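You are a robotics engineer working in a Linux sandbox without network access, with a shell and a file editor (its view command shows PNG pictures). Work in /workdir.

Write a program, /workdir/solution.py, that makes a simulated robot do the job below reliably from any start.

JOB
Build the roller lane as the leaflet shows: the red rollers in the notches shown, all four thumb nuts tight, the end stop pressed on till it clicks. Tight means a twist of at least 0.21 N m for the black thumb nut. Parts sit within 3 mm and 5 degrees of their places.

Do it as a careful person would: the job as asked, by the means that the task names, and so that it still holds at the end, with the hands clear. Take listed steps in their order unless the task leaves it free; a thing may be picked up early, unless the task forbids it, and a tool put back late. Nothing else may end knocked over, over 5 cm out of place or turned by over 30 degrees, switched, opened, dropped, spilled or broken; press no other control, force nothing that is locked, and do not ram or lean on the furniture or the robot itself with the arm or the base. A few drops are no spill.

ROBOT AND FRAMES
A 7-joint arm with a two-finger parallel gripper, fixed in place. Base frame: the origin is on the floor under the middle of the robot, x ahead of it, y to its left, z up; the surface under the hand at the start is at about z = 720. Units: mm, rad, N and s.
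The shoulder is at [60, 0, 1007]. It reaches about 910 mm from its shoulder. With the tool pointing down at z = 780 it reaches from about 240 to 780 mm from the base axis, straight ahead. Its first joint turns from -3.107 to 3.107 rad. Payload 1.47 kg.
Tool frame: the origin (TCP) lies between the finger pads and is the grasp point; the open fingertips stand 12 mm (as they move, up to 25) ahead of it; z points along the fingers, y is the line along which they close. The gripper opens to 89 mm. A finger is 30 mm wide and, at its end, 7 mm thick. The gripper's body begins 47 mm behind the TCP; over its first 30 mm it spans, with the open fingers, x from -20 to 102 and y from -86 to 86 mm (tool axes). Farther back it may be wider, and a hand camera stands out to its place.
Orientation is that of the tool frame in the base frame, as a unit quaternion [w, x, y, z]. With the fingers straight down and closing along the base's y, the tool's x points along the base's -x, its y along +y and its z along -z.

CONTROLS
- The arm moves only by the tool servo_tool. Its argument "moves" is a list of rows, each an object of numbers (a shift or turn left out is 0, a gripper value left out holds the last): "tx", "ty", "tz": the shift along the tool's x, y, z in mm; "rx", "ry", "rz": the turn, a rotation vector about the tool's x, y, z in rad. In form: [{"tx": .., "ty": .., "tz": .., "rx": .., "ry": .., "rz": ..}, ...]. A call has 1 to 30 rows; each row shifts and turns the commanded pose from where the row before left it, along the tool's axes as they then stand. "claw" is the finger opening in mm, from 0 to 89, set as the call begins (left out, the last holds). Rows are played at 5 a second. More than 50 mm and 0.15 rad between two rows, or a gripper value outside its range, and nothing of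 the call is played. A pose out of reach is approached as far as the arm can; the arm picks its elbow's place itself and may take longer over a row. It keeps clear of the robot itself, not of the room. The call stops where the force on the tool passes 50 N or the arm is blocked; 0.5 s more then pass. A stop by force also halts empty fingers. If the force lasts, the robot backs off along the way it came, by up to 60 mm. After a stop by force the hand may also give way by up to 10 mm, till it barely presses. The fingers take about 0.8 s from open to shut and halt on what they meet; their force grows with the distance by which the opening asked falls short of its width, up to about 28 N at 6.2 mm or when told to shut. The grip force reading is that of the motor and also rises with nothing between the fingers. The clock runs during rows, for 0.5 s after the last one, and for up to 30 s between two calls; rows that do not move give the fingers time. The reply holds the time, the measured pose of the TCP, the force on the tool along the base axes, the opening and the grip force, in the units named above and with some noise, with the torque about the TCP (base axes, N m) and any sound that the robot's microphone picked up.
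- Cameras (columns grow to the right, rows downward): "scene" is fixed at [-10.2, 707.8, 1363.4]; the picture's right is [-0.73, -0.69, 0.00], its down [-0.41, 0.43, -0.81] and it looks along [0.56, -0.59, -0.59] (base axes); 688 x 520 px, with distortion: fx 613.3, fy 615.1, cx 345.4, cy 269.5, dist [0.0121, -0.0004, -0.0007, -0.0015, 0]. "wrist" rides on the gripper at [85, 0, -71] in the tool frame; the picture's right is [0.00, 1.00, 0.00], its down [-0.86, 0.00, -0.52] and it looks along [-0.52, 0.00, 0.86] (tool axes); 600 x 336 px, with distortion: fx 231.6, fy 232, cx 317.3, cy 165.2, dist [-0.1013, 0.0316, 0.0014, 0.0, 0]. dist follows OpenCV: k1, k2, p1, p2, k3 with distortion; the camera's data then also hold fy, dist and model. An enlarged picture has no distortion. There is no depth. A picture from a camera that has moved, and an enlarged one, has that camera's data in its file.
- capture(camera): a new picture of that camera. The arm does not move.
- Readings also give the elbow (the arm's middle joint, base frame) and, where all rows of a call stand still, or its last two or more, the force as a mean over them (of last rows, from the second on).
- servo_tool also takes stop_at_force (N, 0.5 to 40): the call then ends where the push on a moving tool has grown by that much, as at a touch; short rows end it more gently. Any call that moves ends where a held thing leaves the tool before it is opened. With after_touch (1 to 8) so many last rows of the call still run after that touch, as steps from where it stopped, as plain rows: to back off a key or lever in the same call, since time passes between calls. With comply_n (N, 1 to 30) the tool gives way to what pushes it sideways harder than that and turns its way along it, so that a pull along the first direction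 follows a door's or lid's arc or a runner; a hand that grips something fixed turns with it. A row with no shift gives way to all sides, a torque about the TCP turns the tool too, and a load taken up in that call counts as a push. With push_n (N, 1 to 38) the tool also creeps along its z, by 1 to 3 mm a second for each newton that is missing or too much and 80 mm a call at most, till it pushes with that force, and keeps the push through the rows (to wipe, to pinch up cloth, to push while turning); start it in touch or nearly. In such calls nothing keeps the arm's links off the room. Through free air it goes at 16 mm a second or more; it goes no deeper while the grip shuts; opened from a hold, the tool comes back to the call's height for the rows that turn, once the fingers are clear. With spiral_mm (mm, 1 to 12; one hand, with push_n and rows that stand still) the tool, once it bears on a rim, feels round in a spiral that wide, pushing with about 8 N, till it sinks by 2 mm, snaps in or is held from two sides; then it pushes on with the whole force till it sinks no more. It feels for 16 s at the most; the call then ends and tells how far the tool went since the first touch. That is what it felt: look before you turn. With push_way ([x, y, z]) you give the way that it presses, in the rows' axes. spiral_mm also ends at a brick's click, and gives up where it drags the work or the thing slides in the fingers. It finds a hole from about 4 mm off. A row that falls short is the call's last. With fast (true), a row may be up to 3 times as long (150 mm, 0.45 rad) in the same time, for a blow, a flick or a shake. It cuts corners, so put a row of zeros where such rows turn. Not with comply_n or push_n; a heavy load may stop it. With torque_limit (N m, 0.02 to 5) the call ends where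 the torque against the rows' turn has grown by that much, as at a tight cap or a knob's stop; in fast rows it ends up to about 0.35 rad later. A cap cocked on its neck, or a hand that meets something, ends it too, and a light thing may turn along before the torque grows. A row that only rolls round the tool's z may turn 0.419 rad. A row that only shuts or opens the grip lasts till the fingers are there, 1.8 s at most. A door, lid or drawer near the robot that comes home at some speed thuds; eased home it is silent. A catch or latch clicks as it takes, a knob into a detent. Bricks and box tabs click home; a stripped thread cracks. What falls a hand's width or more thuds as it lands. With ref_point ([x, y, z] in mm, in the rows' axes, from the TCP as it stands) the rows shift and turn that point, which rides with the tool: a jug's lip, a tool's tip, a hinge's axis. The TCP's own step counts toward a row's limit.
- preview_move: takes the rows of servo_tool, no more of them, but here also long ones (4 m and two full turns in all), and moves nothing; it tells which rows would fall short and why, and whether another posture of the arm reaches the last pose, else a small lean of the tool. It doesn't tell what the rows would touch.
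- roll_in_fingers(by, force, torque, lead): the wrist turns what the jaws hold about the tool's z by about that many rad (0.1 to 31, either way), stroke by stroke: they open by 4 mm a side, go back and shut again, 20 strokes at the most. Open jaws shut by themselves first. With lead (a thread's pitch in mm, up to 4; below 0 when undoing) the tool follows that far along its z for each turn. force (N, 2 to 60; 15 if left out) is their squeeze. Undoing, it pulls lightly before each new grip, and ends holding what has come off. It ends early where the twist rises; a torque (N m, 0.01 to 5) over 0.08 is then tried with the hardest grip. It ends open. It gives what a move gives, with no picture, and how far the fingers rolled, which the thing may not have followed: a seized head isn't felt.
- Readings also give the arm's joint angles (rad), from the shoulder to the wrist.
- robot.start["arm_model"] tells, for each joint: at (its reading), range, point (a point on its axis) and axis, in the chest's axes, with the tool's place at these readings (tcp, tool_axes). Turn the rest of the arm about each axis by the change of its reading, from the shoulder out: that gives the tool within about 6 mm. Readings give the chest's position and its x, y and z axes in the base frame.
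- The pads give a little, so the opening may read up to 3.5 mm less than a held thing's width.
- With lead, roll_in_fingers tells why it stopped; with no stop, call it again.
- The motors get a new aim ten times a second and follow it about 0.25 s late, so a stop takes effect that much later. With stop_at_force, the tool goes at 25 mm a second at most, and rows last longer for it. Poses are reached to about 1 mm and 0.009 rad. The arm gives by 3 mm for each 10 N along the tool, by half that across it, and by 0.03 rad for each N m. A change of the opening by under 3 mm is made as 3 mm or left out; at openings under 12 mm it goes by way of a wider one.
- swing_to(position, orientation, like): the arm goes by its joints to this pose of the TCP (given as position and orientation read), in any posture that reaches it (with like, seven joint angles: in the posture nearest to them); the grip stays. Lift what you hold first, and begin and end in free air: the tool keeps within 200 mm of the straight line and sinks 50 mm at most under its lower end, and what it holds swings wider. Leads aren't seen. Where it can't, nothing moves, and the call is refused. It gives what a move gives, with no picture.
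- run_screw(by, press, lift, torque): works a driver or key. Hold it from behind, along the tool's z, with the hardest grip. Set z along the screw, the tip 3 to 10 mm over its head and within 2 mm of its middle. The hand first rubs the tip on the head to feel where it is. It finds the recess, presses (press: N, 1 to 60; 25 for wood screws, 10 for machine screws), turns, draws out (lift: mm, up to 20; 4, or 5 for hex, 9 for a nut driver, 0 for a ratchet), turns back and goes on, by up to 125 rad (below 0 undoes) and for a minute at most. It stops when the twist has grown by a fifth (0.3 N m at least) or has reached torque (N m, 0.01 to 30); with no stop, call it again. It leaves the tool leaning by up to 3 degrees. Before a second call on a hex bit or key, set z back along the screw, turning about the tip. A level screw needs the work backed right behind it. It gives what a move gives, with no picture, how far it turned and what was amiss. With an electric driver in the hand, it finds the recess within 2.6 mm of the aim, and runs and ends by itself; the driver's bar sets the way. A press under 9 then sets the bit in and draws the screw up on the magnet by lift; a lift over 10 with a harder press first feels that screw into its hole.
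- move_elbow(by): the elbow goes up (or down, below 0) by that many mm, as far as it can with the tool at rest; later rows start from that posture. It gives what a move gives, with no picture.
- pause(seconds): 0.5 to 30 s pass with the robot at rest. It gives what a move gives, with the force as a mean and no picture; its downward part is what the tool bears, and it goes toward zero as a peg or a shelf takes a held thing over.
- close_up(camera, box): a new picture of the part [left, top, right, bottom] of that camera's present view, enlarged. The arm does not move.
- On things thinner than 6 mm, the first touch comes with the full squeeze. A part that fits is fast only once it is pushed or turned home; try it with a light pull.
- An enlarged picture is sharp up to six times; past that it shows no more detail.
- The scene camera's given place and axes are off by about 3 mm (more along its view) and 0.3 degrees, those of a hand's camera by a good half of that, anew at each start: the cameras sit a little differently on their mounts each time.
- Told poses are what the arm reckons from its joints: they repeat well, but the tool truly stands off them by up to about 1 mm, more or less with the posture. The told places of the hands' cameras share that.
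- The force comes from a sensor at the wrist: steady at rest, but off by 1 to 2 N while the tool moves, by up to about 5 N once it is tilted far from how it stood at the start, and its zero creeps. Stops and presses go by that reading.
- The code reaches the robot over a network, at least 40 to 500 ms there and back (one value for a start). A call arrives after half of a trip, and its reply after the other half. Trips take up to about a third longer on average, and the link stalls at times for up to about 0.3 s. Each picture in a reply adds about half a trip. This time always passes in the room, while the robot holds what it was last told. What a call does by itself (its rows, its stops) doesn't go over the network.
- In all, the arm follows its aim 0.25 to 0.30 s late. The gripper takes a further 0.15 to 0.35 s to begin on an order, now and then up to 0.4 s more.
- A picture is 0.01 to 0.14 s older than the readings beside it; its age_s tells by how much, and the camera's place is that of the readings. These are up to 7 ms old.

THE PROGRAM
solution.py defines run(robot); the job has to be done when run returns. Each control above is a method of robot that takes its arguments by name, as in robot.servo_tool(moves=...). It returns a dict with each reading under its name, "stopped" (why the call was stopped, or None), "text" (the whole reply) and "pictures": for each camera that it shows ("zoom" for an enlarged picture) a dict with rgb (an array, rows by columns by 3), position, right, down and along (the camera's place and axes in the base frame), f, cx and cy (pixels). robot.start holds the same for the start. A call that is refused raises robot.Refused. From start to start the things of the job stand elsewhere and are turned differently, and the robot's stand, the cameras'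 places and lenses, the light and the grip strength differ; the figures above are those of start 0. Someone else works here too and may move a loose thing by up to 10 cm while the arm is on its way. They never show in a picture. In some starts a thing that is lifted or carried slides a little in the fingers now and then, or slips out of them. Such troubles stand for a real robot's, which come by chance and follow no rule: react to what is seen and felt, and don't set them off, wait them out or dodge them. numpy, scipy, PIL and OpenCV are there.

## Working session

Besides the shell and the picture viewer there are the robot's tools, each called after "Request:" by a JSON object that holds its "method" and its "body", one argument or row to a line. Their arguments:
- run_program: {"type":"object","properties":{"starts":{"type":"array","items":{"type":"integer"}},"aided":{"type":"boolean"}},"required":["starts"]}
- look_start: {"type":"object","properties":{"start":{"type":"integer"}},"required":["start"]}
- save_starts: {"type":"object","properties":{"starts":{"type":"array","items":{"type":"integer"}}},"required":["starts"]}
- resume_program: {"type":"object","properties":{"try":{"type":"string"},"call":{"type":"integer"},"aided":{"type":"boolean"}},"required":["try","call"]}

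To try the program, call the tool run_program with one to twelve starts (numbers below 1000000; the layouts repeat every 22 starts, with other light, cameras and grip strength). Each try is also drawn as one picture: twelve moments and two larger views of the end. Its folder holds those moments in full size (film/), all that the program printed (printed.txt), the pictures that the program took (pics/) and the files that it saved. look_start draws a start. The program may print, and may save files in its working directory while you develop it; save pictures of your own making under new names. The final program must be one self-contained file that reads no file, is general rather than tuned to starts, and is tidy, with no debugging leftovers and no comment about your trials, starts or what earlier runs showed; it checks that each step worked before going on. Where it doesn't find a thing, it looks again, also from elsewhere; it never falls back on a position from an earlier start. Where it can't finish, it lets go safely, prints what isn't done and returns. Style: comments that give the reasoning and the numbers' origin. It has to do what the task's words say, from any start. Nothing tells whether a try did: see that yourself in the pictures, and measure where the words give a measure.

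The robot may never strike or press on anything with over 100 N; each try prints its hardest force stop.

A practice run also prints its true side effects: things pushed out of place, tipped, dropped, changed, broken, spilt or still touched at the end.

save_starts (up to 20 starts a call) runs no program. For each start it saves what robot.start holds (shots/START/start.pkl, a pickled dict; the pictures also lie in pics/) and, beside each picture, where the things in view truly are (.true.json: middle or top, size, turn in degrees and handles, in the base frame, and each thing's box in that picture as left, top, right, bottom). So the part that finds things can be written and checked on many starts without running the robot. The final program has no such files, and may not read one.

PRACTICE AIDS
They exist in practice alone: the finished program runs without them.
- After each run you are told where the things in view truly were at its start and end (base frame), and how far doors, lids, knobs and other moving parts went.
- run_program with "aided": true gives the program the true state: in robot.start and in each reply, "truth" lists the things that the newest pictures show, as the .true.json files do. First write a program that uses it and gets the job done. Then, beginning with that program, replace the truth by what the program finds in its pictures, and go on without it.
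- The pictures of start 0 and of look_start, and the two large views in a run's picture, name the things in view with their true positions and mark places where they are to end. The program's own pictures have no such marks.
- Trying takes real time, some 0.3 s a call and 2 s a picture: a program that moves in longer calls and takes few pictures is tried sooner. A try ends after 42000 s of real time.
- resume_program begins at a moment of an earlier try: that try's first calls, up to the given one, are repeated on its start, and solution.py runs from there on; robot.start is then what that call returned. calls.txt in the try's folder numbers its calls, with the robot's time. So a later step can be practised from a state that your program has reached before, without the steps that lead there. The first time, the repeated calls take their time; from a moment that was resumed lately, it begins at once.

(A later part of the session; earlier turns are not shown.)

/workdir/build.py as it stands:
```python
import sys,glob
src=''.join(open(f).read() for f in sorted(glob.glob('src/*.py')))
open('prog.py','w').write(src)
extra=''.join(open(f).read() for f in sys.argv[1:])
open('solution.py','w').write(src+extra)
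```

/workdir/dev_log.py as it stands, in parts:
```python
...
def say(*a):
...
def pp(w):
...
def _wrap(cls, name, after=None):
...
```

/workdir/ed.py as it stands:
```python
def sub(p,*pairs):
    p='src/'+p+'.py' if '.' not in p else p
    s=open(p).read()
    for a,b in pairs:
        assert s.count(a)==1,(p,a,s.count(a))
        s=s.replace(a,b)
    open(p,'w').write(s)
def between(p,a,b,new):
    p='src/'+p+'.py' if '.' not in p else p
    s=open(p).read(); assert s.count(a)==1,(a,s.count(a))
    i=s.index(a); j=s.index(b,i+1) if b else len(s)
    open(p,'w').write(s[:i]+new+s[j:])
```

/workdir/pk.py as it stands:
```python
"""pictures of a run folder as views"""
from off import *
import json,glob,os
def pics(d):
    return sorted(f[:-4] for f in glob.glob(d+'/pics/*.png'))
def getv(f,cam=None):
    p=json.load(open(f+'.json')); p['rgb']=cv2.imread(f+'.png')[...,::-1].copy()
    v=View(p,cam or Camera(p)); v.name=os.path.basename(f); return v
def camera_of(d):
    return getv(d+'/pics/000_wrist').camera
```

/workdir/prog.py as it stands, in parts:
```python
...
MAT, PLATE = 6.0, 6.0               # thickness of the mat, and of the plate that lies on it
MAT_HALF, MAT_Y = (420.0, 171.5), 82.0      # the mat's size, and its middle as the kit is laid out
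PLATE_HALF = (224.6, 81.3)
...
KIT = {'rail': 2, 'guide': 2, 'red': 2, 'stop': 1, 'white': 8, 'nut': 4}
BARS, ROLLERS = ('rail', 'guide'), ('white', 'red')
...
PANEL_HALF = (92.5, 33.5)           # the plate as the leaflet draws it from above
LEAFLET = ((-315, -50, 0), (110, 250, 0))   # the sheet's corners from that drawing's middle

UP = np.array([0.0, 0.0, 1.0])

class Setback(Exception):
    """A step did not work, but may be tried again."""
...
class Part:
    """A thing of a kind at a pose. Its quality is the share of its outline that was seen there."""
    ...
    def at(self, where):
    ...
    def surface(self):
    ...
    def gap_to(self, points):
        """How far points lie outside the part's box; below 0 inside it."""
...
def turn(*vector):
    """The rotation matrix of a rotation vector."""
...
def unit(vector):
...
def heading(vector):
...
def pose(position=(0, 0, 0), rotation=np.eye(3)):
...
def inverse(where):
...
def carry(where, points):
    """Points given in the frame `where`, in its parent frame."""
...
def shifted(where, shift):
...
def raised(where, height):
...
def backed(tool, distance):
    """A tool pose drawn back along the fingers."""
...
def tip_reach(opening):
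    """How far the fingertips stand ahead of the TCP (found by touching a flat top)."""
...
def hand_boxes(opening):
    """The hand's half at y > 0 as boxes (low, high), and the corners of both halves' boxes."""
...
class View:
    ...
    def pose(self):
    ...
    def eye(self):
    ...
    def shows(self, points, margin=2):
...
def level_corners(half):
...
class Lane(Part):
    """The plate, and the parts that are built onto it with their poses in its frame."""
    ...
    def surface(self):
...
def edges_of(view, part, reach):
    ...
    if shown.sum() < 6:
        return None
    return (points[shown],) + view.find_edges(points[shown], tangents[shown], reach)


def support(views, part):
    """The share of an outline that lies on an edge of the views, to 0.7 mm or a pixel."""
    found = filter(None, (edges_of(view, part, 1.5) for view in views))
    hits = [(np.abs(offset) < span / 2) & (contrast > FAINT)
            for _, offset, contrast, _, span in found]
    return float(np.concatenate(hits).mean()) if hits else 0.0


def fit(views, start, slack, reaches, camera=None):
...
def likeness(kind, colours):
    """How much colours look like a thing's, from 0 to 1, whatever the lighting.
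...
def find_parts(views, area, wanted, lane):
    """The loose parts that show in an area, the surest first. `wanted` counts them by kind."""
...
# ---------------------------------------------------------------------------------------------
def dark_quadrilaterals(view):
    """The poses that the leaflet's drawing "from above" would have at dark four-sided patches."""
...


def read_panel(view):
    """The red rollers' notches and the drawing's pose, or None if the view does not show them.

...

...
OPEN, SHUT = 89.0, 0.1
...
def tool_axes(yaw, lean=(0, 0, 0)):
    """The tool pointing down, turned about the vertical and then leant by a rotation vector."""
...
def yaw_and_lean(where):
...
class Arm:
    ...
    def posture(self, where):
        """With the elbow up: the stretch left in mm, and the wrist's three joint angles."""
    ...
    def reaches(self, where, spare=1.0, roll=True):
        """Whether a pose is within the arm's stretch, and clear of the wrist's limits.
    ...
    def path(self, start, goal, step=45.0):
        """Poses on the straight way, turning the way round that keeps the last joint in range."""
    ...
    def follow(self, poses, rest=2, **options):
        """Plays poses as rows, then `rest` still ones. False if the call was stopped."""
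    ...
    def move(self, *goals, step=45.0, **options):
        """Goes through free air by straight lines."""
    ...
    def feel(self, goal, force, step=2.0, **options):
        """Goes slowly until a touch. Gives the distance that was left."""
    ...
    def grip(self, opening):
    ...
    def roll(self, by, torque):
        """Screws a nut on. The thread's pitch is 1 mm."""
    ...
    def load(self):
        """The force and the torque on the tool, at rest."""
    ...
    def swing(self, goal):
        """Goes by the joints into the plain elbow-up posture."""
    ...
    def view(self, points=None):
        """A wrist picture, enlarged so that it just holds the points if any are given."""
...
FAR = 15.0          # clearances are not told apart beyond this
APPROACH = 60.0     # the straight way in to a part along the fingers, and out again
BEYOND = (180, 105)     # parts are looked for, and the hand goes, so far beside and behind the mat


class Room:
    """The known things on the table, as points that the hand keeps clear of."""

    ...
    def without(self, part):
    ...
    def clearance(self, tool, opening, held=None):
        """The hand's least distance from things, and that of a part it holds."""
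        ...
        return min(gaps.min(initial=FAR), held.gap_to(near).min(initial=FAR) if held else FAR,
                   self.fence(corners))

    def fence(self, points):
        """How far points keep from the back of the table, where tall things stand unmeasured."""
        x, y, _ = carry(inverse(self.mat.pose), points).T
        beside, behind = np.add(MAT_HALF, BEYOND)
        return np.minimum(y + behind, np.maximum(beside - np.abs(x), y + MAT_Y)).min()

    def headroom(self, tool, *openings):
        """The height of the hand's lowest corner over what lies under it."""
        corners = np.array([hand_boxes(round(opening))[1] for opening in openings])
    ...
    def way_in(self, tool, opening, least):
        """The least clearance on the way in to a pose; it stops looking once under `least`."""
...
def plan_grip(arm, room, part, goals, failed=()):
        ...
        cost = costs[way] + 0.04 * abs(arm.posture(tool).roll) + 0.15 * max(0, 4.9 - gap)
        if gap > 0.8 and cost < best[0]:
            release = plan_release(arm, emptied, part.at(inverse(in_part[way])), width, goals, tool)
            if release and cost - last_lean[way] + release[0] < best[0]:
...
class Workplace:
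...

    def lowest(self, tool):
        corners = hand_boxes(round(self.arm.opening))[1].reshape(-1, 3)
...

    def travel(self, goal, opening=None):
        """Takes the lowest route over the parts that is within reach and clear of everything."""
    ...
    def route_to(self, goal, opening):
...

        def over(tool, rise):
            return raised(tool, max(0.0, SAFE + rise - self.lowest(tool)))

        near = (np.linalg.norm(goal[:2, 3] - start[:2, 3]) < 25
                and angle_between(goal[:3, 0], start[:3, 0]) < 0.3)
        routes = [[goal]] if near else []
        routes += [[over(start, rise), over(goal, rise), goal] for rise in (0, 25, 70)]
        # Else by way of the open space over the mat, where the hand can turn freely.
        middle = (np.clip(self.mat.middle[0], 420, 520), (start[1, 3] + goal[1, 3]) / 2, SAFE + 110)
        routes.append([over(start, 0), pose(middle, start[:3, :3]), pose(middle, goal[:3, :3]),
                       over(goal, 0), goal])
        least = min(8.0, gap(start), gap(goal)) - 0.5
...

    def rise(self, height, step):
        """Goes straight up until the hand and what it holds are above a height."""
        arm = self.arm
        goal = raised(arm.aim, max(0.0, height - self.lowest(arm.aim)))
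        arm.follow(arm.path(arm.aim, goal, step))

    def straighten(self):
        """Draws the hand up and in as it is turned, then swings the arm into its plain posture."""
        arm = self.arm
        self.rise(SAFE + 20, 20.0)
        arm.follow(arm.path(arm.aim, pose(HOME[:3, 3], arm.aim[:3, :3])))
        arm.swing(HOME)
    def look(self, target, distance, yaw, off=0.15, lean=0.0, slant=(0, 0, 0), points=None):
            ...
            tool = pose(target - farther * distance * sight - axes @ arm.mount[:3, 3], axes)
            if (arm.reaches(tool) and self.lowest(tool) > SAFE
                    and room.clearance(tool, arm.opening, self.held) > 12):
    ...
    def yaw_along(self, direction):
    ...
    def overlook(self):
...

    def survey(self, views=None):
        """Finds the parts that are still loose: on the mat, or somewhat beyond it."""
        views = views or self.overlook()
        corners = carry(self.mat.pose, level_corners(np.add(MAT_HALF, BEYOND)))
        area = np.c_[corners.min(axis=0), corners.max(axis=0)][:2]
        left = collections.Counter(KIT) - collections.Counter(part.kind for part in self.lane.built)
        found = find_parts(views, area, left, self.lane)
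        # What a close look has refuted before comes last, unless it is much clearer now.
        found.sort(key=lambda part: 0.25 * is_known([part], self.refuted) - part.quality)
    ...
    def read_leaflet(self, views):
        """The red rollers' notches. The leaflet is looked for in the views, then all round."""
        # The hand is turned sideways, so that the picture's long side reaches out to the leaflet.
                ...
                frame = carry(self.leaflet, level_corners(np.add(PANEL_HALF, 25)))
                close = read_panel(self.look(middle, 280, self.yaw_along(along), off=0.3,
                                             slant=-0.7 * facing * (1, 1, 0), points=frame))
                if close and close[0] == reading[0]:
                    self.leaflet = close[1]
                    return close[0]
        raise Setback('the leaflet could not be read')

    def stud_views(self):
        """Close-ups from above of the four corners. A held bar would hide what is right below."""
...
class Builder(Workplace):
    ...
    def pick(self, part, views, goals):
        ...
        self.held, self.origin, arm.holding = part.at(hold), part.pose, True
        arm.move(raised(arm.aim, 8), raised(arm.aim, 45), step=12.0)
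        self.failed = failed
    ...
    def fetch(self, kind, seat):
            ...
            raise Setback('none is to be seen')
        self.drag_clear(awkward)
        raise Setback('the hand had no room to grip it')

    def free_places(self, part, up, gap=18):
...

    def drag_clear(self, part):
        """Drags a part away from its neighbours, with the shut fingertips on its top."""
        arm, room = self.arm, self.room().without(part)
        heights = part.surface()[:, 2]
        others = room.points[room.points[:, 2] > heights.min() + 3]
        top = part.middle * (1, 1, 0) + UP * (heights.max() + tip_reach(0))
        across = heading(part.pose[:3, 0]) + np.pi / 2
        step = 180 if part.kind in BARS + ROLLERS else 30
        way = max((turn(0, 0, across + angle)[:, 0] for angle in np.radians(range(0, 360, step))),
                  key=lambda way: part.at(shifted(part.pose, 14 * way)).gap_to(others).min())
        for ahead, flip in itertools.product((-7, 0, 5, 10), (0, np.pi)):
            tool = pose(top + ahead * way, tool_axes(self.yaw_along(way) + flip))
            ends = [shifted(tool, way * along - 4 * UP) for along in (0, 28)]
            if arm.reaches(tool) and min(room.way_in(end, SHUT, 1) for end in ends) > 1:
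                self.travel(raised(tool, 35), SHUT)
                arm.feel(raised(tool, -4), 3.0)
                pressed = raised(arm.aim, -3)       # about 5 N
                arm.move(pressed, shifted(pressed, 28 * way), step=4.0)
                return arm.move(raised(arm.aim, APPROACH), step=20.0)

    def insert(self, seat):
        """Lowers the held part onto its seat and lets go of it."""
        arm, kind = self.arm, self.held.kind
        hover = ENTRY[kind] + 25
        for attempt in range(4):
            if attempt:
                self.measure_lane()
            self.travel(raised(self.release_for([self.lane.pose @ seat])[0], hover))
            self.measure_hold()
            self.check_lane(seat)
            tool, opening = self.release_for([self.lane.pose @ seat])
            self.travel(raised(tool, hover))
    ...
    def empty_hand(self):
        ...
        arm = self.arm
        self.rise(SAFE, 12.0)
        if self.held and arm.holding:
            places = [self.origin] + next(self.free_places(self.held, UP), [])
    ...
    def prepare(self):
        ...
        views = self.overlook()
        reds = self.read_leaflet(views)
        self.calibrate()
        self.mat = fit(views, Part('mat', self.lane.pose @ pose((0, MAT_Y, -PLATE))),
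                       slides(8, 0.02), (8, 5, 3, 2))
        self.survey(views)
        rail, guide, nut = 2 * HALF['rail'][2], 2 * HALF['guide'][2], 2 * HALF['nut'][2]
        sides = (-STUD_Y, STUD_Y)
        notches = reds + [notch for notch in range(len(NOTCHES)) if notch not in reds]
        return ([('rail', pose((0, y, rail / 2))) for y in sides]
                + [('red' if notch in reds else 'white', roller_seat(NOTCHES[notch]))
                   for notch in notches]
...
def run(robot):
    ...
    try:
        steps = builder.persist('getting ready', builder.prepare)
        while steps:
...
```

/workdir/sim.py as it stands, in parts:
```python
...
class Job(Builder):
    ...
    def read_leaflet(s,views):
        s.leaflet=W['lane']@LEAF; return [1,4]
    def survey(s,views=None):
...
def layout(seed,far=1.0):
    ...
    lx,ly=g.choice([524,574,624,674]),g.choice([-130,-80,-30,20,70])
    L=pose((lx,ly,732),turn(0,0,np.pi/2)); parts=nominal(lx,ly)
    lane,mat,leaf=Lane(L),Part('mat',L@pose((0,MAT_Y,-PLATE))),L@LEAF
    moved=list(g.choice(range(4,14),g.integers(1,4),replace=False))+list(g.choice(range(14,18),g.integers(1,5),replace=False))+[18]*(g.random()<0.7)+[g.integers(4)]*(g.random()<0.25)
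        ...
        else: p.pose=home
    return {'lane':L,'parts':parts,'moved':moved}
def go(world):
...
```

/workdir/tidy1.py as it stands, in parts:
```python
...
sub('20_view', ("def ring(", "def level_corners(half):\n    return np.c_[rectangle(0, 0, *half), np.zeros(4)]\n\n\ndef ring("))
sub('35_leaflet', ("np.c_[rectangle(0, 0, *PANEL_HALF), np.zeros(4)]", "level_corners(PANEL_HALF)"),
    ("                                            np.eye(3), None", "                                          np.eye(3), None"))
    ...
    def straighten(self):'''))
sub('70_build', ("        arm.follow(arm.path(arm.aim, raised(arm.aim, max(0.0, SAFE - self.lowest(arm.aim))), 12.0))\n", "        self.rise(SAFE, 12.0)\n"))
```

```bash
cd /workdir && python3 -c "import cv2;print(cv2.__version__, hasattr(cv2,'approxPolyN'))" && cat > e3.py <<'E'
from ed import *
sub('50_plan',("""BEYOND = (180, 105)     # parts are looked for, and the hand goes, so far beside and behind the mat
""","""BEYOND = (180, 142)     # parts are looked for, and the hand goes, so far beside and behind the mat
# The crates back there flare toward their rims: heights, and the room lost at them (by touch).
OVERHANG = ((0, 150, 190), (0, 20, 42))
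"""),
("""        \"\"\"How far points keep from the back of the table, where tall things stand unmeasured.\"\"\"
        x, y, _ = carry(inverse(self.mat.pose), points).T
        beside, behind = np.add(MAT_HALF, BEYOND)
""","""        \"\"\"How far points keep from the back of the table, where tall things stand.\"\"\"
        x, y, z = carry(inverse(self.mat.pose), points).T
        beside, behind = np.add(MAT_HALF, BEYOND)
        behind = behind - np.interp(z, *OVERHANG)
"""))
between('35_leaflet','def dark_quadrilaterals','def read_panel','''def quadrilaterals_round(hull):
    """The tight quadrilaterals that lie along a convex shape's sides. A corner may be missing."""
    corners = cv2.approxPolyDP(hull, 0.008 * cv2.arcLength(hull, True), True)[::-1, 0]
    corners = np.c_[corners, np.ones(len(corners))]
    found = []
    for sides in itertools.combinations(np.cross(corners, np.roll(corners, -1, axis=0)), 4):
        meets = np.cross(sides, np.roll(sides, -1, axis=0))
        if np.ptp(np.sign(meets[:, 2])) == 0 and meets[0, 2]:       # each bends the same way
            shape = (meets[:, :2] / meets[:, 2:]).astype(np.float32)
            found.append((cv2.contourArea(shape) / cv2.contourArea(hull), shape))
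    return [shape for area, shape in sorted(found, key=lambda way: way[0])[:2] if area < 1.15]


def dark_quadrilaterals(view):
    """The poses that the leaflet's drawing "from above" would have at dark four-sided patches."""
    smooth = cv2.GaussianBlur(view.image, (0, 0), 0.7)
    shade = smooth.min(axis=2)
    dark = shade < 0.62 * ndimage.grey_closing(shade, size=int(view.focal[0] / 8))
    # The end stop may stand in front of the sheet. It is large, unlike the one that is drawn.
    orange = ndimage.binary_opening(likeness('stop', smooth) > 0.3, np.ones((9, 9)))
    dark &= ~ndimage.binary_dilation(orange, np.ones((3, 3)), 2 + int(view.focal[0] / 200))
    patches = cv2.findContours(dark.astype(np.uint8), cv2.RETR_EXTERNAL, cv2.CHAIN_APPROX_NONE)[0]
    drawn = level_corners(PANEL_HALF)
    for patch in sorted(patches, key=cv2.contourArea, reverse=True)[:12]:
        rays = view.rays(patch[:, 0]) @ view.pose[:3, :3]
        hull = cv2.convexHull((rays[:, :2] / rays[:, 2:] * 1000).astype(np.float32))
        shapes = quadrilaterals_round(hull) if cv2.contourArea(patch) > 1000 else []
        for corners, first in itertools.product(shapes, range(4)):
            _, tilt, shift = cv2.solvePnP(drawn, np.roll(corners, first, axis=0) / np.float64(1000),
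                                          np.eye(3), None, flags=cv2.SOLVEPNP_SQPNP)
            yield view.pose @ pose(shift[:, 0], turn(tilt))


''')
E
python3 e3.py && python3 build.py && cat > t37.py <<'E'
from pk import *
import time
L=pickle.load(open('lanes.pkl','rb'))
for s in map(int,sys.argv[1:]):
    d='runs/039_start%d'%s; cam=camera_of(d)
    F=[f for f in pics(d) if 'scene' not in f]
    F=[f for f in F if int(os.path.basename(f).split('_')[0])<(400 if s==20 else 30)]
    n=0;t=time.time()
    out=[]
    for f in F:
        v=getv(f,cam); r=read_panel(v)
        c=carry(pose((L[s][0],L[s][1],732),turn(0,0,np.pi/2))@pose((167.2,-152.8,28.8),np.array([[-1,0,0],[0,-0.522,0.853],[0,0.853,0.522]])),level_corners(PANEL_HALF))
        if r: out.append('%s%s%s n%.2f'%(v.name[:5],r[0] if r[0]!=[1,4] else '',(r[1][:3,3]-c.mean(0)).round().astype(int),r[1][2,2]))
        elif v.shows(c,3).all(): out.append('%s MISS'%v.name[:5])
    print(s,len(F),'%.1fs each'%((time.time()-t)/len(F)),'; '.join(out))
E
python3 t37.py 20 & python3 t37.py 12 13 14 15 16 17 18 19 21; wait
```

```text
4.12.0 True
12 11 0.3s each 000_w[ 5 39 -1] n0.58; 010_w[ 5 48 -1] n0.52; 012_w[ 4 43  0] n0.51; 022_z[ 3 43  0] n0.52
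13 11 0.2s each 000_w[3 2 1] n0.58; 007_w[ 3 -1  1] n0.51; 010_w[3 4 0] n0.51; 022_z[1 1 2] n0.52
14 11 0.2s each 000_w MISS; 002_w[ 1  6 -4] n0.52; 010_w[ 0  5 -1] n0.51; 012_w[-1  1  0] n0.51; 022_z[ 1 -1  1] n0.52
15 11 0.3s each 000_w[ 4  0 -1] n0.46; 007_w[ 2  0 -1] n0.51; 010_w[ 1  5 -2] n0.51; 022_z[2 2 0] n0.52
16 11 0.3s each 000_w MISS; 007_w[ 2  1 -2] n0.51; 010_w[ 3  8 -5] n0.52; 022_z[3 3 0] n0.51
17 11 0.3s each 000_w MISS; 002_w[  3   8 -12] n0.53; 010_w[ 1  6 -7] n0.52; 012_w[-3  1 -5] n0.51; 022_z[ 1 -3 -3] n0.52
18 11 0.3s each 000_w[ 8 -3  0] n0.53; 010_w[ 0  5 -3] n0.52; 012_w[-2  0 -2] n0.51; 022_z[ 2 -4  0] n0.52
19 11 0.3s each 000_w MISS; 007_w[ 1 -1  3] n0.51; 010_w[2 4 0] n0.52; 022_z[0 1 2] n0.52
21 11 0.3s each 000_w MISS; 007_w[-2 37 -3] n0.52; 010_w[-3 40 -3] n0.52; 022_z[ 0 34 -5] n0.54
20 163 0.3s each 000_w MISS; 002_w[ 6 24 -8] n0.53; 007_w[ 2 18 -1] n0.51; 010_w[ 4 23 -3] n0.52; 023_w MISS; 025_w MISS; 034_w[ 8 21 -1] n0.65; 036_w MISS; 044_w[ 5 24 -5] n0.53; 049_w MISS; 052_w[ 4 26 -5] n0.52; 065_z[ 4 18 -1] n0.52; 068_w[ 6 22 -4] n0.53; 070_w MISS; 078_w[ 6 21  1] n0.72; 081_w MISS; 088_w[ 5 24 -6] n0.53; 095_w[ 4 22 -2] n0.52; 107_z[ 4 21  0] n0.52; 109_w[ 6 22 -5] n0.54; 111_w MISS; 119_w[ 8 21 -1] n0.68; 121_w MISS; 128_w[ 6 24 -7] n0.53; 146_w MISS; 148_w MISS; 158_w MISS; 165_w[ 5 23 -4] n0.52; 169_w[ 2 18 -6] n0.52; 171_w[ 3 24 -4] n0.52; 182_w MISS; 185_w MISS; 194_w MISS; 201_w[ 6 24 -7] n0.53; 218_w[ 5 22 -2] n0.52; 220_w MISS; 227_w[ 8 21 -1] n0.66; 229_w MISS; 236_w[ 5 24 -6] n0.53; 240_w MISS; 242_w[ 5 27 -7] n0.53; 253_z[ 4 17 -1] n0.52; 255_w[ 6 22 -4] n0.53; 257_w MISS; 266_w MISS; 273_w[ 6 24 -8] n0.54; 279_w[ 4 23 -4] n0.52; 281_w[ 1 19  2] n0.50; 290_z[ 4 21  0] n0.52; 292_w MISS; 294_w MISS; 301_w[-1 21  7] n0.79; 303_w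 MISS; 309_w[ 5 24 -5] n0.53; 326_w[ 6 22 -4] n0.53; 328_w MISS; 335_w[ 8 21 -1] n0.60; 337_w MISS; 343_w[ 6 24 -8] n0.53; 347_w[ 2 19  0] n0.51; 350_w[ 3 25 -4] n0.52; 360_z[ 4 21  0] n0.52
```

```bash
cd /workdir && cat > e3.py <<'E'
from ed import *
sub('60_job',("""                close = read_panel(self.look(middle, 280, self.yaw_along(along), off=0.3,
                                             slant=-0.7 * facing * (1, 1, 0), points=frame))
                if close and close[0] == reading[0]:
                    self.leaflet = close[1]
                    return close[0]
""","""                for frontal in (0.7, 0.25):     # from higher up it shows behind things
                    close = read_panel(self.look(middle, 280, self.yaw_along(along), off=0.3,
                                                 slant=-frontal * facing * (1, 1, 0), points=frame))
                    if close and close[0] == reading[0]:
                        self.leaflet = close[1]
                        return close[0]
"""))
sub('sim.py',("""    L=pose((lx,ly,732)""","""    if lx==674: ly=g.choice([-80,-30,20])
    L=pose((lx,ly,732)"""),
("L@pose((0,MAT_Y,-PLATE))),L@LEAF","L@pose((0,MAT_Y,-PLATE))),shifted(L@LEAF,(0,g.uniform(0,45)*(g.random()<0.4),0))"),
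("return {'lane':L,","return {'leaf':leaf,'lane':L,"),
("s.leaflet=W['lane']@LEAF;","s.leaflet=W.get('leaf',W['lane']@LEAF);"))
E
python3 e3.py && python3 build.py && cat > t39.py <<'E'
import sim; from sim import *
import collections
def t(lx,ly,ch,leaf=0):
    parts=nominal(lx,ly)
    for i,p in ch.items(): parts[i].pose=p
    w={'lane':pose((lx,ly,732),turn(0,0,np.pi/2)),'parts':parts}; w['leaf']=shifted(w['lane']@LEAF,(0,leaf,0))
    t=time.time(); print(go(w),round(time.time()-t),dict(collections.Counter(LOG)),flush=True)
if sys.argv[1]=='a':
    t(674,-30,{15:pose((775,268,728.25))})
    t(574,70,{5:pose((746,-342,732),turn(0,0,1.535))},43)
else:
    t(524,-30,{18:pose((648.7,249.6,751.3),turn(0,0.768,0))},21)
E
export OMP_NUM_THREADS=1 OPENBLAS_NUM_THREADS=1; python3 t39.py a & python3 t39.py b; wait
```

```text
True 40 {}
True 42 {}
False 70 {'white roller: there is no clear way for the hand [install:1994>fetch:1726>pick:1625>travel:1339>route_to:1364]': 10}
```

```bash
cd /workdir && cat > e3.py <<'E'
from ed import *
between('60_job','    def lowest(self, tool):','    def travel(','''    def corners(self, tool):
        """The corners of the hand at a pose, and of the part that it holds."""
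        corners = hand_boxes(round(self.arm.opening))[1].reshape(-1, 3)
        return carry(tool, np.vstack([corners, self.held.corners()]) if self.held else corners)

    def over(self, tool, rise=0.0):
        """The pose over another from which the hand can travel, drawn in from under the crates."""
        tool = raised(tool, max(0.0, SAFE + rise - self.corners(tool)[:, 2].min()))
        if not self.mat:
            return tool
        inward = max(0.0, 10 + rise - fence(self.mat, self.corners(tool)))
        return shifted(tool, inward * self.mat.pose[:3, 1])

''')
sub('60_job',("""        def over(tool, rise):
            return raised(tool, max(0.0, SAFE + rise - self.lowest(tool)))

""",""),
("[[over(start, rise), over(goal, rise), goal] for","[[self.over(start, rise), self.over(goal, rise), goal] for"),
("""        routes.append([over(start, 0), pose(middle, start[:3, :3]), pose(middle, goal[:3, :3]),
                       over(goal, 0), goal])""","""        routes.append([self.over(start), pose(middle, start[:3, :3]), pose(middle, goal[:3, :3]),
                       self.over(goal), goal])"""),
('''    def rise(self, height, step):
        """Goes straight up until the hand and what it holds are above a height."""
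        arm = self.arm
        goal = raised(arm.aim, max(0.0, height - self.lowest(arm.aim)))
        arm.follow(arm.path(arm.aim, goal, step))

''',''),
("        self.rise(SAFE + 20, 20.0)\n","        arm.follow(arm.path(arm.aim, self.over(arm.aim, 20), 20.0))\n"),
("self.lowest(tool) > SAFE","self.corners(tool)[:, 2].min() > SAFE"))
sub('70_build',("        self.rise(SAFE, 12.0)\n","        arm.follow(arm.path(arm.aim, self.over(arm.aim), 12.0))\n"))
sub('50_plan',('''    def fence(self, points):
        """How far points keep from the back of the table, where tall things stand."""
        x, y, z = carry(inverse(self.mat.pose), points).T
        beside, behind = np.add(MAT_HALF, BEYOND)
        behind = behind - np.interp(z, *OVERHANG)
        return np.minimum(y + behind, np.maximum(beside - np.abs(x), y + MAT_Y)).min()

''',''),
("self.fence(corners))","fence(self.mat, corners))"),
('''class Room:
''','''def fence(mat, points):
    """How far points keep from the back of the table, where tall things stand."""
    x, y, z = carry(inverse(mat.pose), points).T
    beside, behind = np.add(MAT_HALF, BEYOND)
    behind = behind - np.interp(z, *OVERHANG)
    return np.minimum(y + behind, np.maximum(beside - np.abs(x), y + MAT_Y)).min()


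class Room:
'''),
("        if gap > 0.8 and cost < best[0]:\n","        if gap > 0.8 and cost < best[0] and room.clearance(raised(tool, LIFT), width) > 0:\n"),
("APPROACH = 60.0     # the straight way in to a part along the fingers, and out again\n",
 "APPROACH = 60.0     # the straight way in to a part along the fingers, and out again\nLIFT = 45.0         # the way straight up with a part\n"))
sub('70_build',("raised(arm.aim, 8), raised(arm.aim, 45), step=12.0","raised(arm.aim, 8), raised(arm.aim, LIFT), step=12.0"))
between('70_build','    def drag_clear(','    def insert(','''    def drag_clear(self, part):
        """Drags a part away from its neighbours, with the shut fingertips on its top."""
        arm, room = self.arm, self.room().without(part)
        heights = part.surface()[:, 2]
        others = room.points[room.points[:, 2] > heights.min() + 3]
        top = part.middle * (1, 1, 0) + UP * heights.max()
        across = heading(part.pose[:3, 0]) + np.pi / 2
        step = 180 if part.kind in BARS + ROLLERS else 30

        def gap(way):
            moved = part.at(shifted(part.pose, 14 * way))
            return min(moved.gap_to(others).min(), fence(self.mat, moved.corners()) - 30)

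        way = max((turn(0, 0, across + angle)[:, 0] for angle in np.radians(range(0, 360, step))),
                  key=gap)
        # Upright, the tips' long side lies along the way; else the hand leans ahead on their edge.
        stances = [(0, flip) for flip in (0, np.pi)]
        stances += [(lean, side * np.pi / 2) for lean in (0.35, 0.6, 0.85) for side in (1, -1)]
        for (lean, spin), ahead in itertools.product(stances, (-7, 0, 5, 10)):
            axes = tool_axes(self.yaw_along(way) + spin, lean * np.cross(UP, way))
            edge = tip_reach(0) * axes[:, 2] + 7 * turn(lean * np.cross(UP, way)) @ way * bool(lean)
            tool = pose(top + ahead * way - edge, axes)
            ends = [shifted(tool, way * along - 4 * UP) for along in (0, 28)]
            if arm.reaches(tool) and min(room.way_in(end, SHUT, 1) for end in ends) > 1:
                self.travel(backed(tool, 35), SHUT)
                arm.feel(raised(tool, -4), 3.0)
                pressed = raised(arm.aim, -3)       # about 5 N
                arm.move(pressed, shifted(pressed, 28 * way), step=4.0)
                return arm.move(backed(arm.aim, APPROACH), step=20.0)

''')
E
python3 e3.py && python3 build.py && grep -n "lowest\|\.rise(" src/*.py dev_*.py | grep -v dev_resume | cut -c1-160; cat >> t39.py <<'E'
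if sys.argv[1]=='b':
    t(574,70,{5:pose((770,-342,732),turn(0,0,1.535))},43)
E
export OMP_NUM_THREADS=1 OPENBLAS_NUM_THREADS=1; python3 t39.py a > a.txt & python3 t39.py b > b.txt; wait; cat a.txt b.txt
```

```text
src/50_plan.py:61:        """The height of the hand's lowest corner over what lies under it."""
src/60_job.py:38:        """Takes the lowest route over the parts that is within reach and clear of everything."""
True 41 {}
True 42 {}
True 44 {}
True 55 {'dragged white [-27.98   1.     0.  ]': 2, 'white roller: the hand had no room to grip it [install:2004>fetch:1738]': 2}
```

```bash
cd /workdir && export OMP_NUM_THREADS=1 OPENBLAS_NUM_THREADS=1; python3 sim.py 0 40 > a.txt 2>&1 & python3 sim.py 40 80 > b.txt 2>&1; wait; cat a.txt b.txt | grep -v "OK [0-9]*s $" | cut -c1-420
```

```text
Still running in the background as job /tmp/bash_jobs.1000/e5465c368346 (pid 11995).
```

```bash
cd /workdir && cat a.txt b.txt | wc -l; cat a.txt b.txt | grep -v "OK [0-9]*s $" | cut -c1-520
```

```text
70
3 [674. -80.] OK 93s {'stopover stop': 1}
4 [624.  70.] OK 52s {'stopover stop': 1}
5 [624.  70.] FAIL 82s {'thumb nut: the hand had no room to grip it [install:2004>fetch:1738]': 10}
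      white [-248. -368.  738.] z[0. 0. 1.] x[-0.1  1.   0. ]; red [-71. 461. 732.] z[0. 0. 1.] x[1.  0.1 0. ]; nut [ 109. -234.  728.] z[0. 0. 1.] x[ 0.6 -0.8  0. ]; nut [ 98. 348. 731.] z[ 0.6 -0.1  0.8] x[ 0.8 -0.1 -0.6]; stop [ 79. 306. 759.] z[0. 0. 1.] x[-0.8 -0.6  0. ]
6 [574. -30.] OK 44s {'stopover stop': 1}
9 [574.  70.] OK 42s {'stopover stop': 1}
11 [ 524. -130.] OK 51s {'stopover stop': 1}
12 [624. -80.] OK 57s {'stopover white': 1}
13 [674.  20.] OK 69s {'stopover stop': 1}
17 [624.  70.] OK 55s {'stopover stop': 1}
18 [674. -80.] OK 83s {'stopover stop': 1}
26 [674. -30.] OK 53s {'stopover stop': 1}
27 [524.  20.] OK 40s {'stopover stop': 1}
28 [624.  70.] OK 63s {'stopover stop': 1}
31 [624.  70.] OK 52s {'stopover stop': 1}
35 [524. -80.] OK 63s {'stopover stop': 1}
51 [574.  70.] OK 59s {'stopover stop': 1}
56 [574.  20.] OK 46s {'stopover stop': 1}
65 [ 524. -130.] OK 111s {'stopover stop': 1}
67 [674. -30.] OK 218s {'stopover stop': 1}
68 [574. -30.] OK 62s {'stopover stop': 1}
71 [674. -30.] OK 138s {'stopover stop': 1}
```

```bash
cd /workdir && sleep 200; cat a.txt b.txt | grep -A1 FAIL | cut -c1-300; cat a.txt b.txt | grep -c OK; cat > e3.py <<'E'
from ed import *
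sub('60_job',('''    def survey(self, views=None):
        """Finds the parts that are still loose: on the mat, or somewhat beyond it."""
        views = views or self.overlook()
        corners = carry(self.mat.pose, level_corners(np.add(MAT_HALF, BEYOND)))
        area = np.c_[corners.min(axis=0), corners.max(axis=0)][:2]
        left = collections.Counter(KIT) - collections.Counter(part.kind for part in self.lane.built)
        found = find_parts(views, area, left, self.lane)
''','''    def search(self, views, wanted):
        """The parts that show on the mat or somewhat beyond it. `wanted` counts them by kind."""
        corners = carry(self.mat.pose, level_corners(np.add(MAT_HALF, BEYOND)))
        area = np.c_[corners.min(axis=0), corners.max(axis=0)][:2]
        return find_parts(views, area, wanted, self.lane)

    def survey(self, views=None):
        """Finds the parts that are still loose."""
        left = collections.Counter(KIT) - collections.Counter(part.kind for part in self.lane.built)
        found = self.search(views or self.overlook(), left)
'''),
('''        """The red rollers' notches. The leaflet is looked for in the views, then all round."""''',
 '''        """The red rollers' notches, or None. Looks in the views, then all round."""'''),
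('''        raise Setback('the leaflet could not be read')

''','''        return None

    def suppose_leaflet(self, views):
        """Takes the unread sheet to stand right behind the end stop, which may lean on it."""
        stops = self.search(views, {'stop': 1})
        if not stops or carry(inverse(self.lane.pose), stops[0].middle)[1] > -PLATE_HALF[1]:
            raise Setback('the leaflet could not be read')
        sheet = pose(stops[0].middle,
                     self.lane.pose[:3, :3] @ turn(0, 0, np.pi) @ turn(LEAFLET_SLOPE, 0, 0))
        self.leaflet = sheet @ pose(UP * carry(inverse(sheet), stops[0].corners())[:, 2].min())

'''))
sub('10_head',("# the sheet's corners from that drawing's middle\n","# the sheet's corners from that drawing's middle\nLEAFLET_SLOPE = 1.02                # how steeply its stand holds it\n"))
sub('70_build',("""        self.drag_clear(awkward)
        raise Setback('the hand had no room to grip it')
""","""        neighbours = [part for part in self.loose if part is not awkward]
        if not self.drag_clear(awkward) and neighbours:
            self.put_aside(min(neighbours, key=lambda part: awkward.gap_to(part.surface()).min()))
        raise Setback('the hand had no room to grip it')

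    def put_aside(self, part):
        \"\"\"Moves a part that is in the way to a free spot, if that can be done.\"\"\"
        part, views = self.inspect(part)
        places = part and self.stopover(part, next(self.free_places(part, UP), [part.pose]))
        if places:
            self.pick(part, views, places)
            self.set_down(places)
"""),
('''with the shut fingertips on its top."""''','''the shut fingertips on its top; or gives False."""'''),
("""                return arm.move(backed(arm.aim, APPROACH), step=20.0)

""","""                arm.move(backed(arm.aim, APPROACH), step=20.0)
                return True
        return False

"""),
("""        reds = self.read_leaflet(views)
        self.calibrate()
""","""        reds = self.read_leaflet(views)
        if not reds:
            self.suppose_leaflet(views)
        self.calibrate()
"""),
("""        self.survey(views)
        rail,""","""        self.survey(views)
        if not reds:
            for stop in [part for part in self.loose if part.kind == 'stop']:
                self.put_aside(stop)
            raise Setback('the end stop was in front of the leaflet')
        rail,"""),
("builder.persist('getting ready', builder.prepare)","builder.persist('getting ready', builder.prepare, builder.empty_hand)"))
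E
python3 e3.py && python3 build.py && python3 - <<'E'
from prog import *
print((turn(0, 0, np.pi) @ turn(1.02, 0, 0)).round(3))
E
export OMP_NUM_THREADS=1 OPENBLAS_NUM_THREADS=1; python3 sim.py s 5 | cut -c1-400
```

```text
5 [624.  70.] FAIL 82s {'thumb nut: the hand had no room to grip it [install:2004>fetch:1738]': 10}
      white [-248. -368.  738.] z[0. 0. 1.] x[-0.1  1.   0. ]; red [-71. 461. 732.] z[0. 0. 1.] x[1.  0.1 0. ]; nut [ 109. -234.  728.] z[0. 0. 1.] x[ 0.6 -0.8  0. ]; nut [ 98. 348. 731.] z[ 0.6 -0.1  0.8] x[ 0.8 -0.1 -0.6]; stop [ 79. 306. 759.] z[0. 0. 1.] x[-0.8 -0.6  0. ]
75
[[-1.    -0.     0.   ]
 [ 0.    -0.523  0.852]
 [ 0.     0.852  0.523]]
5 [624.  70.] OK 101s {'stopover stop': 1, 'thumb nut: the hand had no room to grip it [install:2029>fetch:1753]': 1}
```

```bash
cd /workdir && head -30 dev_chaos.py | cut -c1-170; cat tr.py
```

```text
# ---- development only: forced drops ----
import random
WILD = [(317.7, 633.4), (-8.1, 482.4), (45.9, -736.7), (-158.2, -747.2), (-222.3, -1279.8)]
CHANCE = {'rail': 0.6, 'guide': 0.6, 'white': 0.25, 'red': 0.25, 'nut': 0.5, 'stop': 0.7}
DROPPED = set()
_insert = Builder.insert
def _chaos_insert(self, seat):
    scene = self.arm.robot.start['pictures']['scene']['position']
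    key = (self.held.kind, tuple(seat[:3, 3].round()))
    if any(abs(scene[0] - x) + abs(scene[1] - y) < 0.3 for x, y in WILD) and key not in DROPPED:
        DROPPED.add(key)
        rng = random.Random(str(key) + str(scene[0]))
        if rng.random() < CHANCE[self.held.kind]:
            arm = self.arm
            goal = raised(self.release_for([self.lane.pose @ seat])[0], ENTRY[self.held.kind] + 25)
            poses = arm.route(self.route_to(goal, None), 30.0)
            n = rng.randrange(1, max(2, len(poses) - 2))
            arm.follow(poses[:n], rest=0)
            say('!! CHAOS drop', self.held.kind, 'at', carry(inverse(self.lane.pose), arm.tool[:3, 3]))
            arm.follow(poses[n:n + 4] or poses[-1:], rest=2, claw=float(self.width + 10))
            arm.follow([arm.aim], rest=0, claw=0.0)
            arm.follow([arm.aim], rest=3)
    return _insert(self, seat)
Builder.insert = _chaos_insert
"""compact trace: python3 tr.py dir [from_clock] [to_clock] [grep]"""
import sys,re
d=sys.argv[1]; a=float(sys.argv[2]) if len(sys.argv)>2 else 0; b=float(sys.argv[3]) if len(sys.argv)>3 else 1e9
g=sys.argv[4] if len(sys.argv)>4 else None
for l in open(d+'/trace.txt'):
    m=re.match(r'\s*([\d.]+)\s+(\d+) (.*)',l)
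    if not m: print(l.rstrip()); continue
    t=float(m[1])
    if not a<=t<=b: continue
    s=m[3]
    s=re.sub(r"\"joints allow a turn about the tool's z of\": \[[^\]]*\],? ?",'',s)
    s=re.sub(r"'stopped in row \d+': (\"[^\"]*\"|'[^']*')",'',s)
    s=s.replace("the force on the tool changed by as much as was asked; the commanded pose now lies on the row's line, as far along as the tool got",'touch').replace('stopped: None','').replace('{}','').replace('stopped: stopped in','').replace("servo_tool {'stop_at_force':",'feel{')
    s=re.sub(r'(?<=\S) +',' ',s).replace('[ ','[').replace(' ]',']')
    if g and not re.search(g,s): continue
    print('%.0f'%t,s[:330])
```

Request:
{"method": "save_starts", "body": {
  "starts": [34,42,56,64]
}}

```text
shots/34: start.pkl, pics/000_scene.true.json, pics/000_wrist.true.json
shots/42: start.pkl, pics/000_scene.true.json, pics/000_wrist.true.json
shots/56: start.pkl, pics/000_scene.true.json, pics/000_wrist.true.json
shots/64: start.pkl, pics/000_scene.true.json, pics/000_wrist.true.json
```

```bash
cd /workdir && python3 - <<'E'
import pickle,json
for s in (12,19,20,34,42,56,64):
    st=pickle.load(open('shots/%d/start.pkl'%s,'rb')); T=json.load(open('shots/%d/pics/000_scene.true.json'%s))['things']
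    print(s,st['pictures']['scene']['position'],st['position'],[t['centre'] for t in T if t['centre'][0]>700 or t['centre'][1]>430])
E
```

```text
12 [  37.2 -550.1 1594.3] [404.2, 349.2, 1053.1] [[746.0, -342.0, 732.0]]
19 [ 279.7  513.2 1645.2] [476.5, -241.2, 1002.8] [[727.0, 242.0, 734.0], [775.0, 268.0, 728.0]]
20 [-170.3 -606.9 1408.4] [376.0, 269.7, 1068.2] [[493.0, 442.0, 732.0]]
34 [-120.1 -906.9 1677.4] [201.8, 340.8, 1003.4] [[746.0, -342.0, 732.0]]
42 [ -30.5 -539.4 1595.5] [249.3, 276.3, 1045.2] [[493.0, 442.0, 732.0]]
56 [ -75.5 -501.9 1551.1] [260.4, 333.4, 1043.3] [[746.0, -342.0, 732.0]]
64 [ 246.6  584.2 1679.5] [423.1, -187.7, 1040.5] [[493.0, 442.0, 732.0]]
```

```bash
cd /workdir && cat > dev_x.py <<'E'

# ---- development only: staged cases ----
def _is(self, x, y):
    scene = self.arm.robot.start['pictures']['scene']['position']
    return abs(scene[0] - x) + abs(scene[1] - y) < 0.3
LEANS = [0.14, 0.10, None, 0.07]
_over_nut = Builder.over_nut
def _leaning(self, middle):
    tool = _over_nut(self, middle)
    lean = LEANS[sum(p.kind == 'nut' for p in self.lane.built)]
    if _is(self, 279.7, 513.2) and lean:
        axes = tool_axes(np.pi + heading(middle), lean * unit(np.cross(middle - self.arm.shoulder, UP)))
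        tool = pose(middle + 4 * UP - (tip_reach(28) - 4) * axes[:, 2], axes)
    say('nut lean', yaw_and_lean(tool)[1], self.arm.posture(tool).stretch)
    return tool
Builder.over_nut = _leaning
_prep1 = Builder.prepare
def _staged(self):
    arm = self.arm
    if not hasattr(self, 'staged'):
        self.staged = True
        if _is(self, -30.5, -539.4):        # the stop over the drawing
            arm.swing(HOME)
            L = pose((524, -30, 732), turn(0, 0, np.pi / 2))
            self.lane, self.mat = Lane(L), Part('mat', L @ pose((0, MAT_Y, -PLATE)))
            self.leaflet = L @ pose((188, -155, 28.8), turn(0, 0, np.pi) @ turn(1.02, 0, 0))
            stop = Part('stop', pose((648.7, 249.6, 751.3), turn(0, 0.768, 0)))
            axes = tool_axes(np.pi, (0, -0.3, 0))
            tool = pose(stop.middle + (-9, 0, 2) - (tip_reach(56) - 8) * axes[:, 2], axes)
            arm.move(backed(tool, 120), claw=72.0); arm.move(backed(tool, 50))
            say('left', arm.feel(tool, 5.0, step=3.0)); arm.grip(0); say(arm.opening)
            arm.move(raised(arm.aim, 2), shifted(arm.aim, (0, -36, 2)), shifted(arm.aim, (0, -36, 0.3)), step=5.0)
            arm.grip(66); arm.move(backed(arm.aim, 120), step=20.0)
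            self.lane = self.mat = self.leaflet = None
        if _is(self, -120.1, -906.9):       # the roller nearer to the crates
            arm.swing(HOME); arm.grip(0)
            axes = tool_axes(np.pi / 2, (0, -0.6, 0))
            def at(x, z): return pose(np.array((x, -342, z)) - tip_reach(0) * axes[:, 2], axes)
            arm.move(at(660, 830), at(712, 770), at(718, 733))
            arm.move(at(748, 733), step=1.0)
            arm.move(at(700, 770), at(650, 850))
    return _prep1(self)
Builder.prepare = _staged
_wrap(Builder, 'put_aside'); _wrap(Workplace, 'suppose_leaflet', lambda s, r: say(pp(s.leaflet)))
E
python3 build.py dev_log.py dev_x.py; awk 'length>100' prog.py
```

```text
(no output)
```

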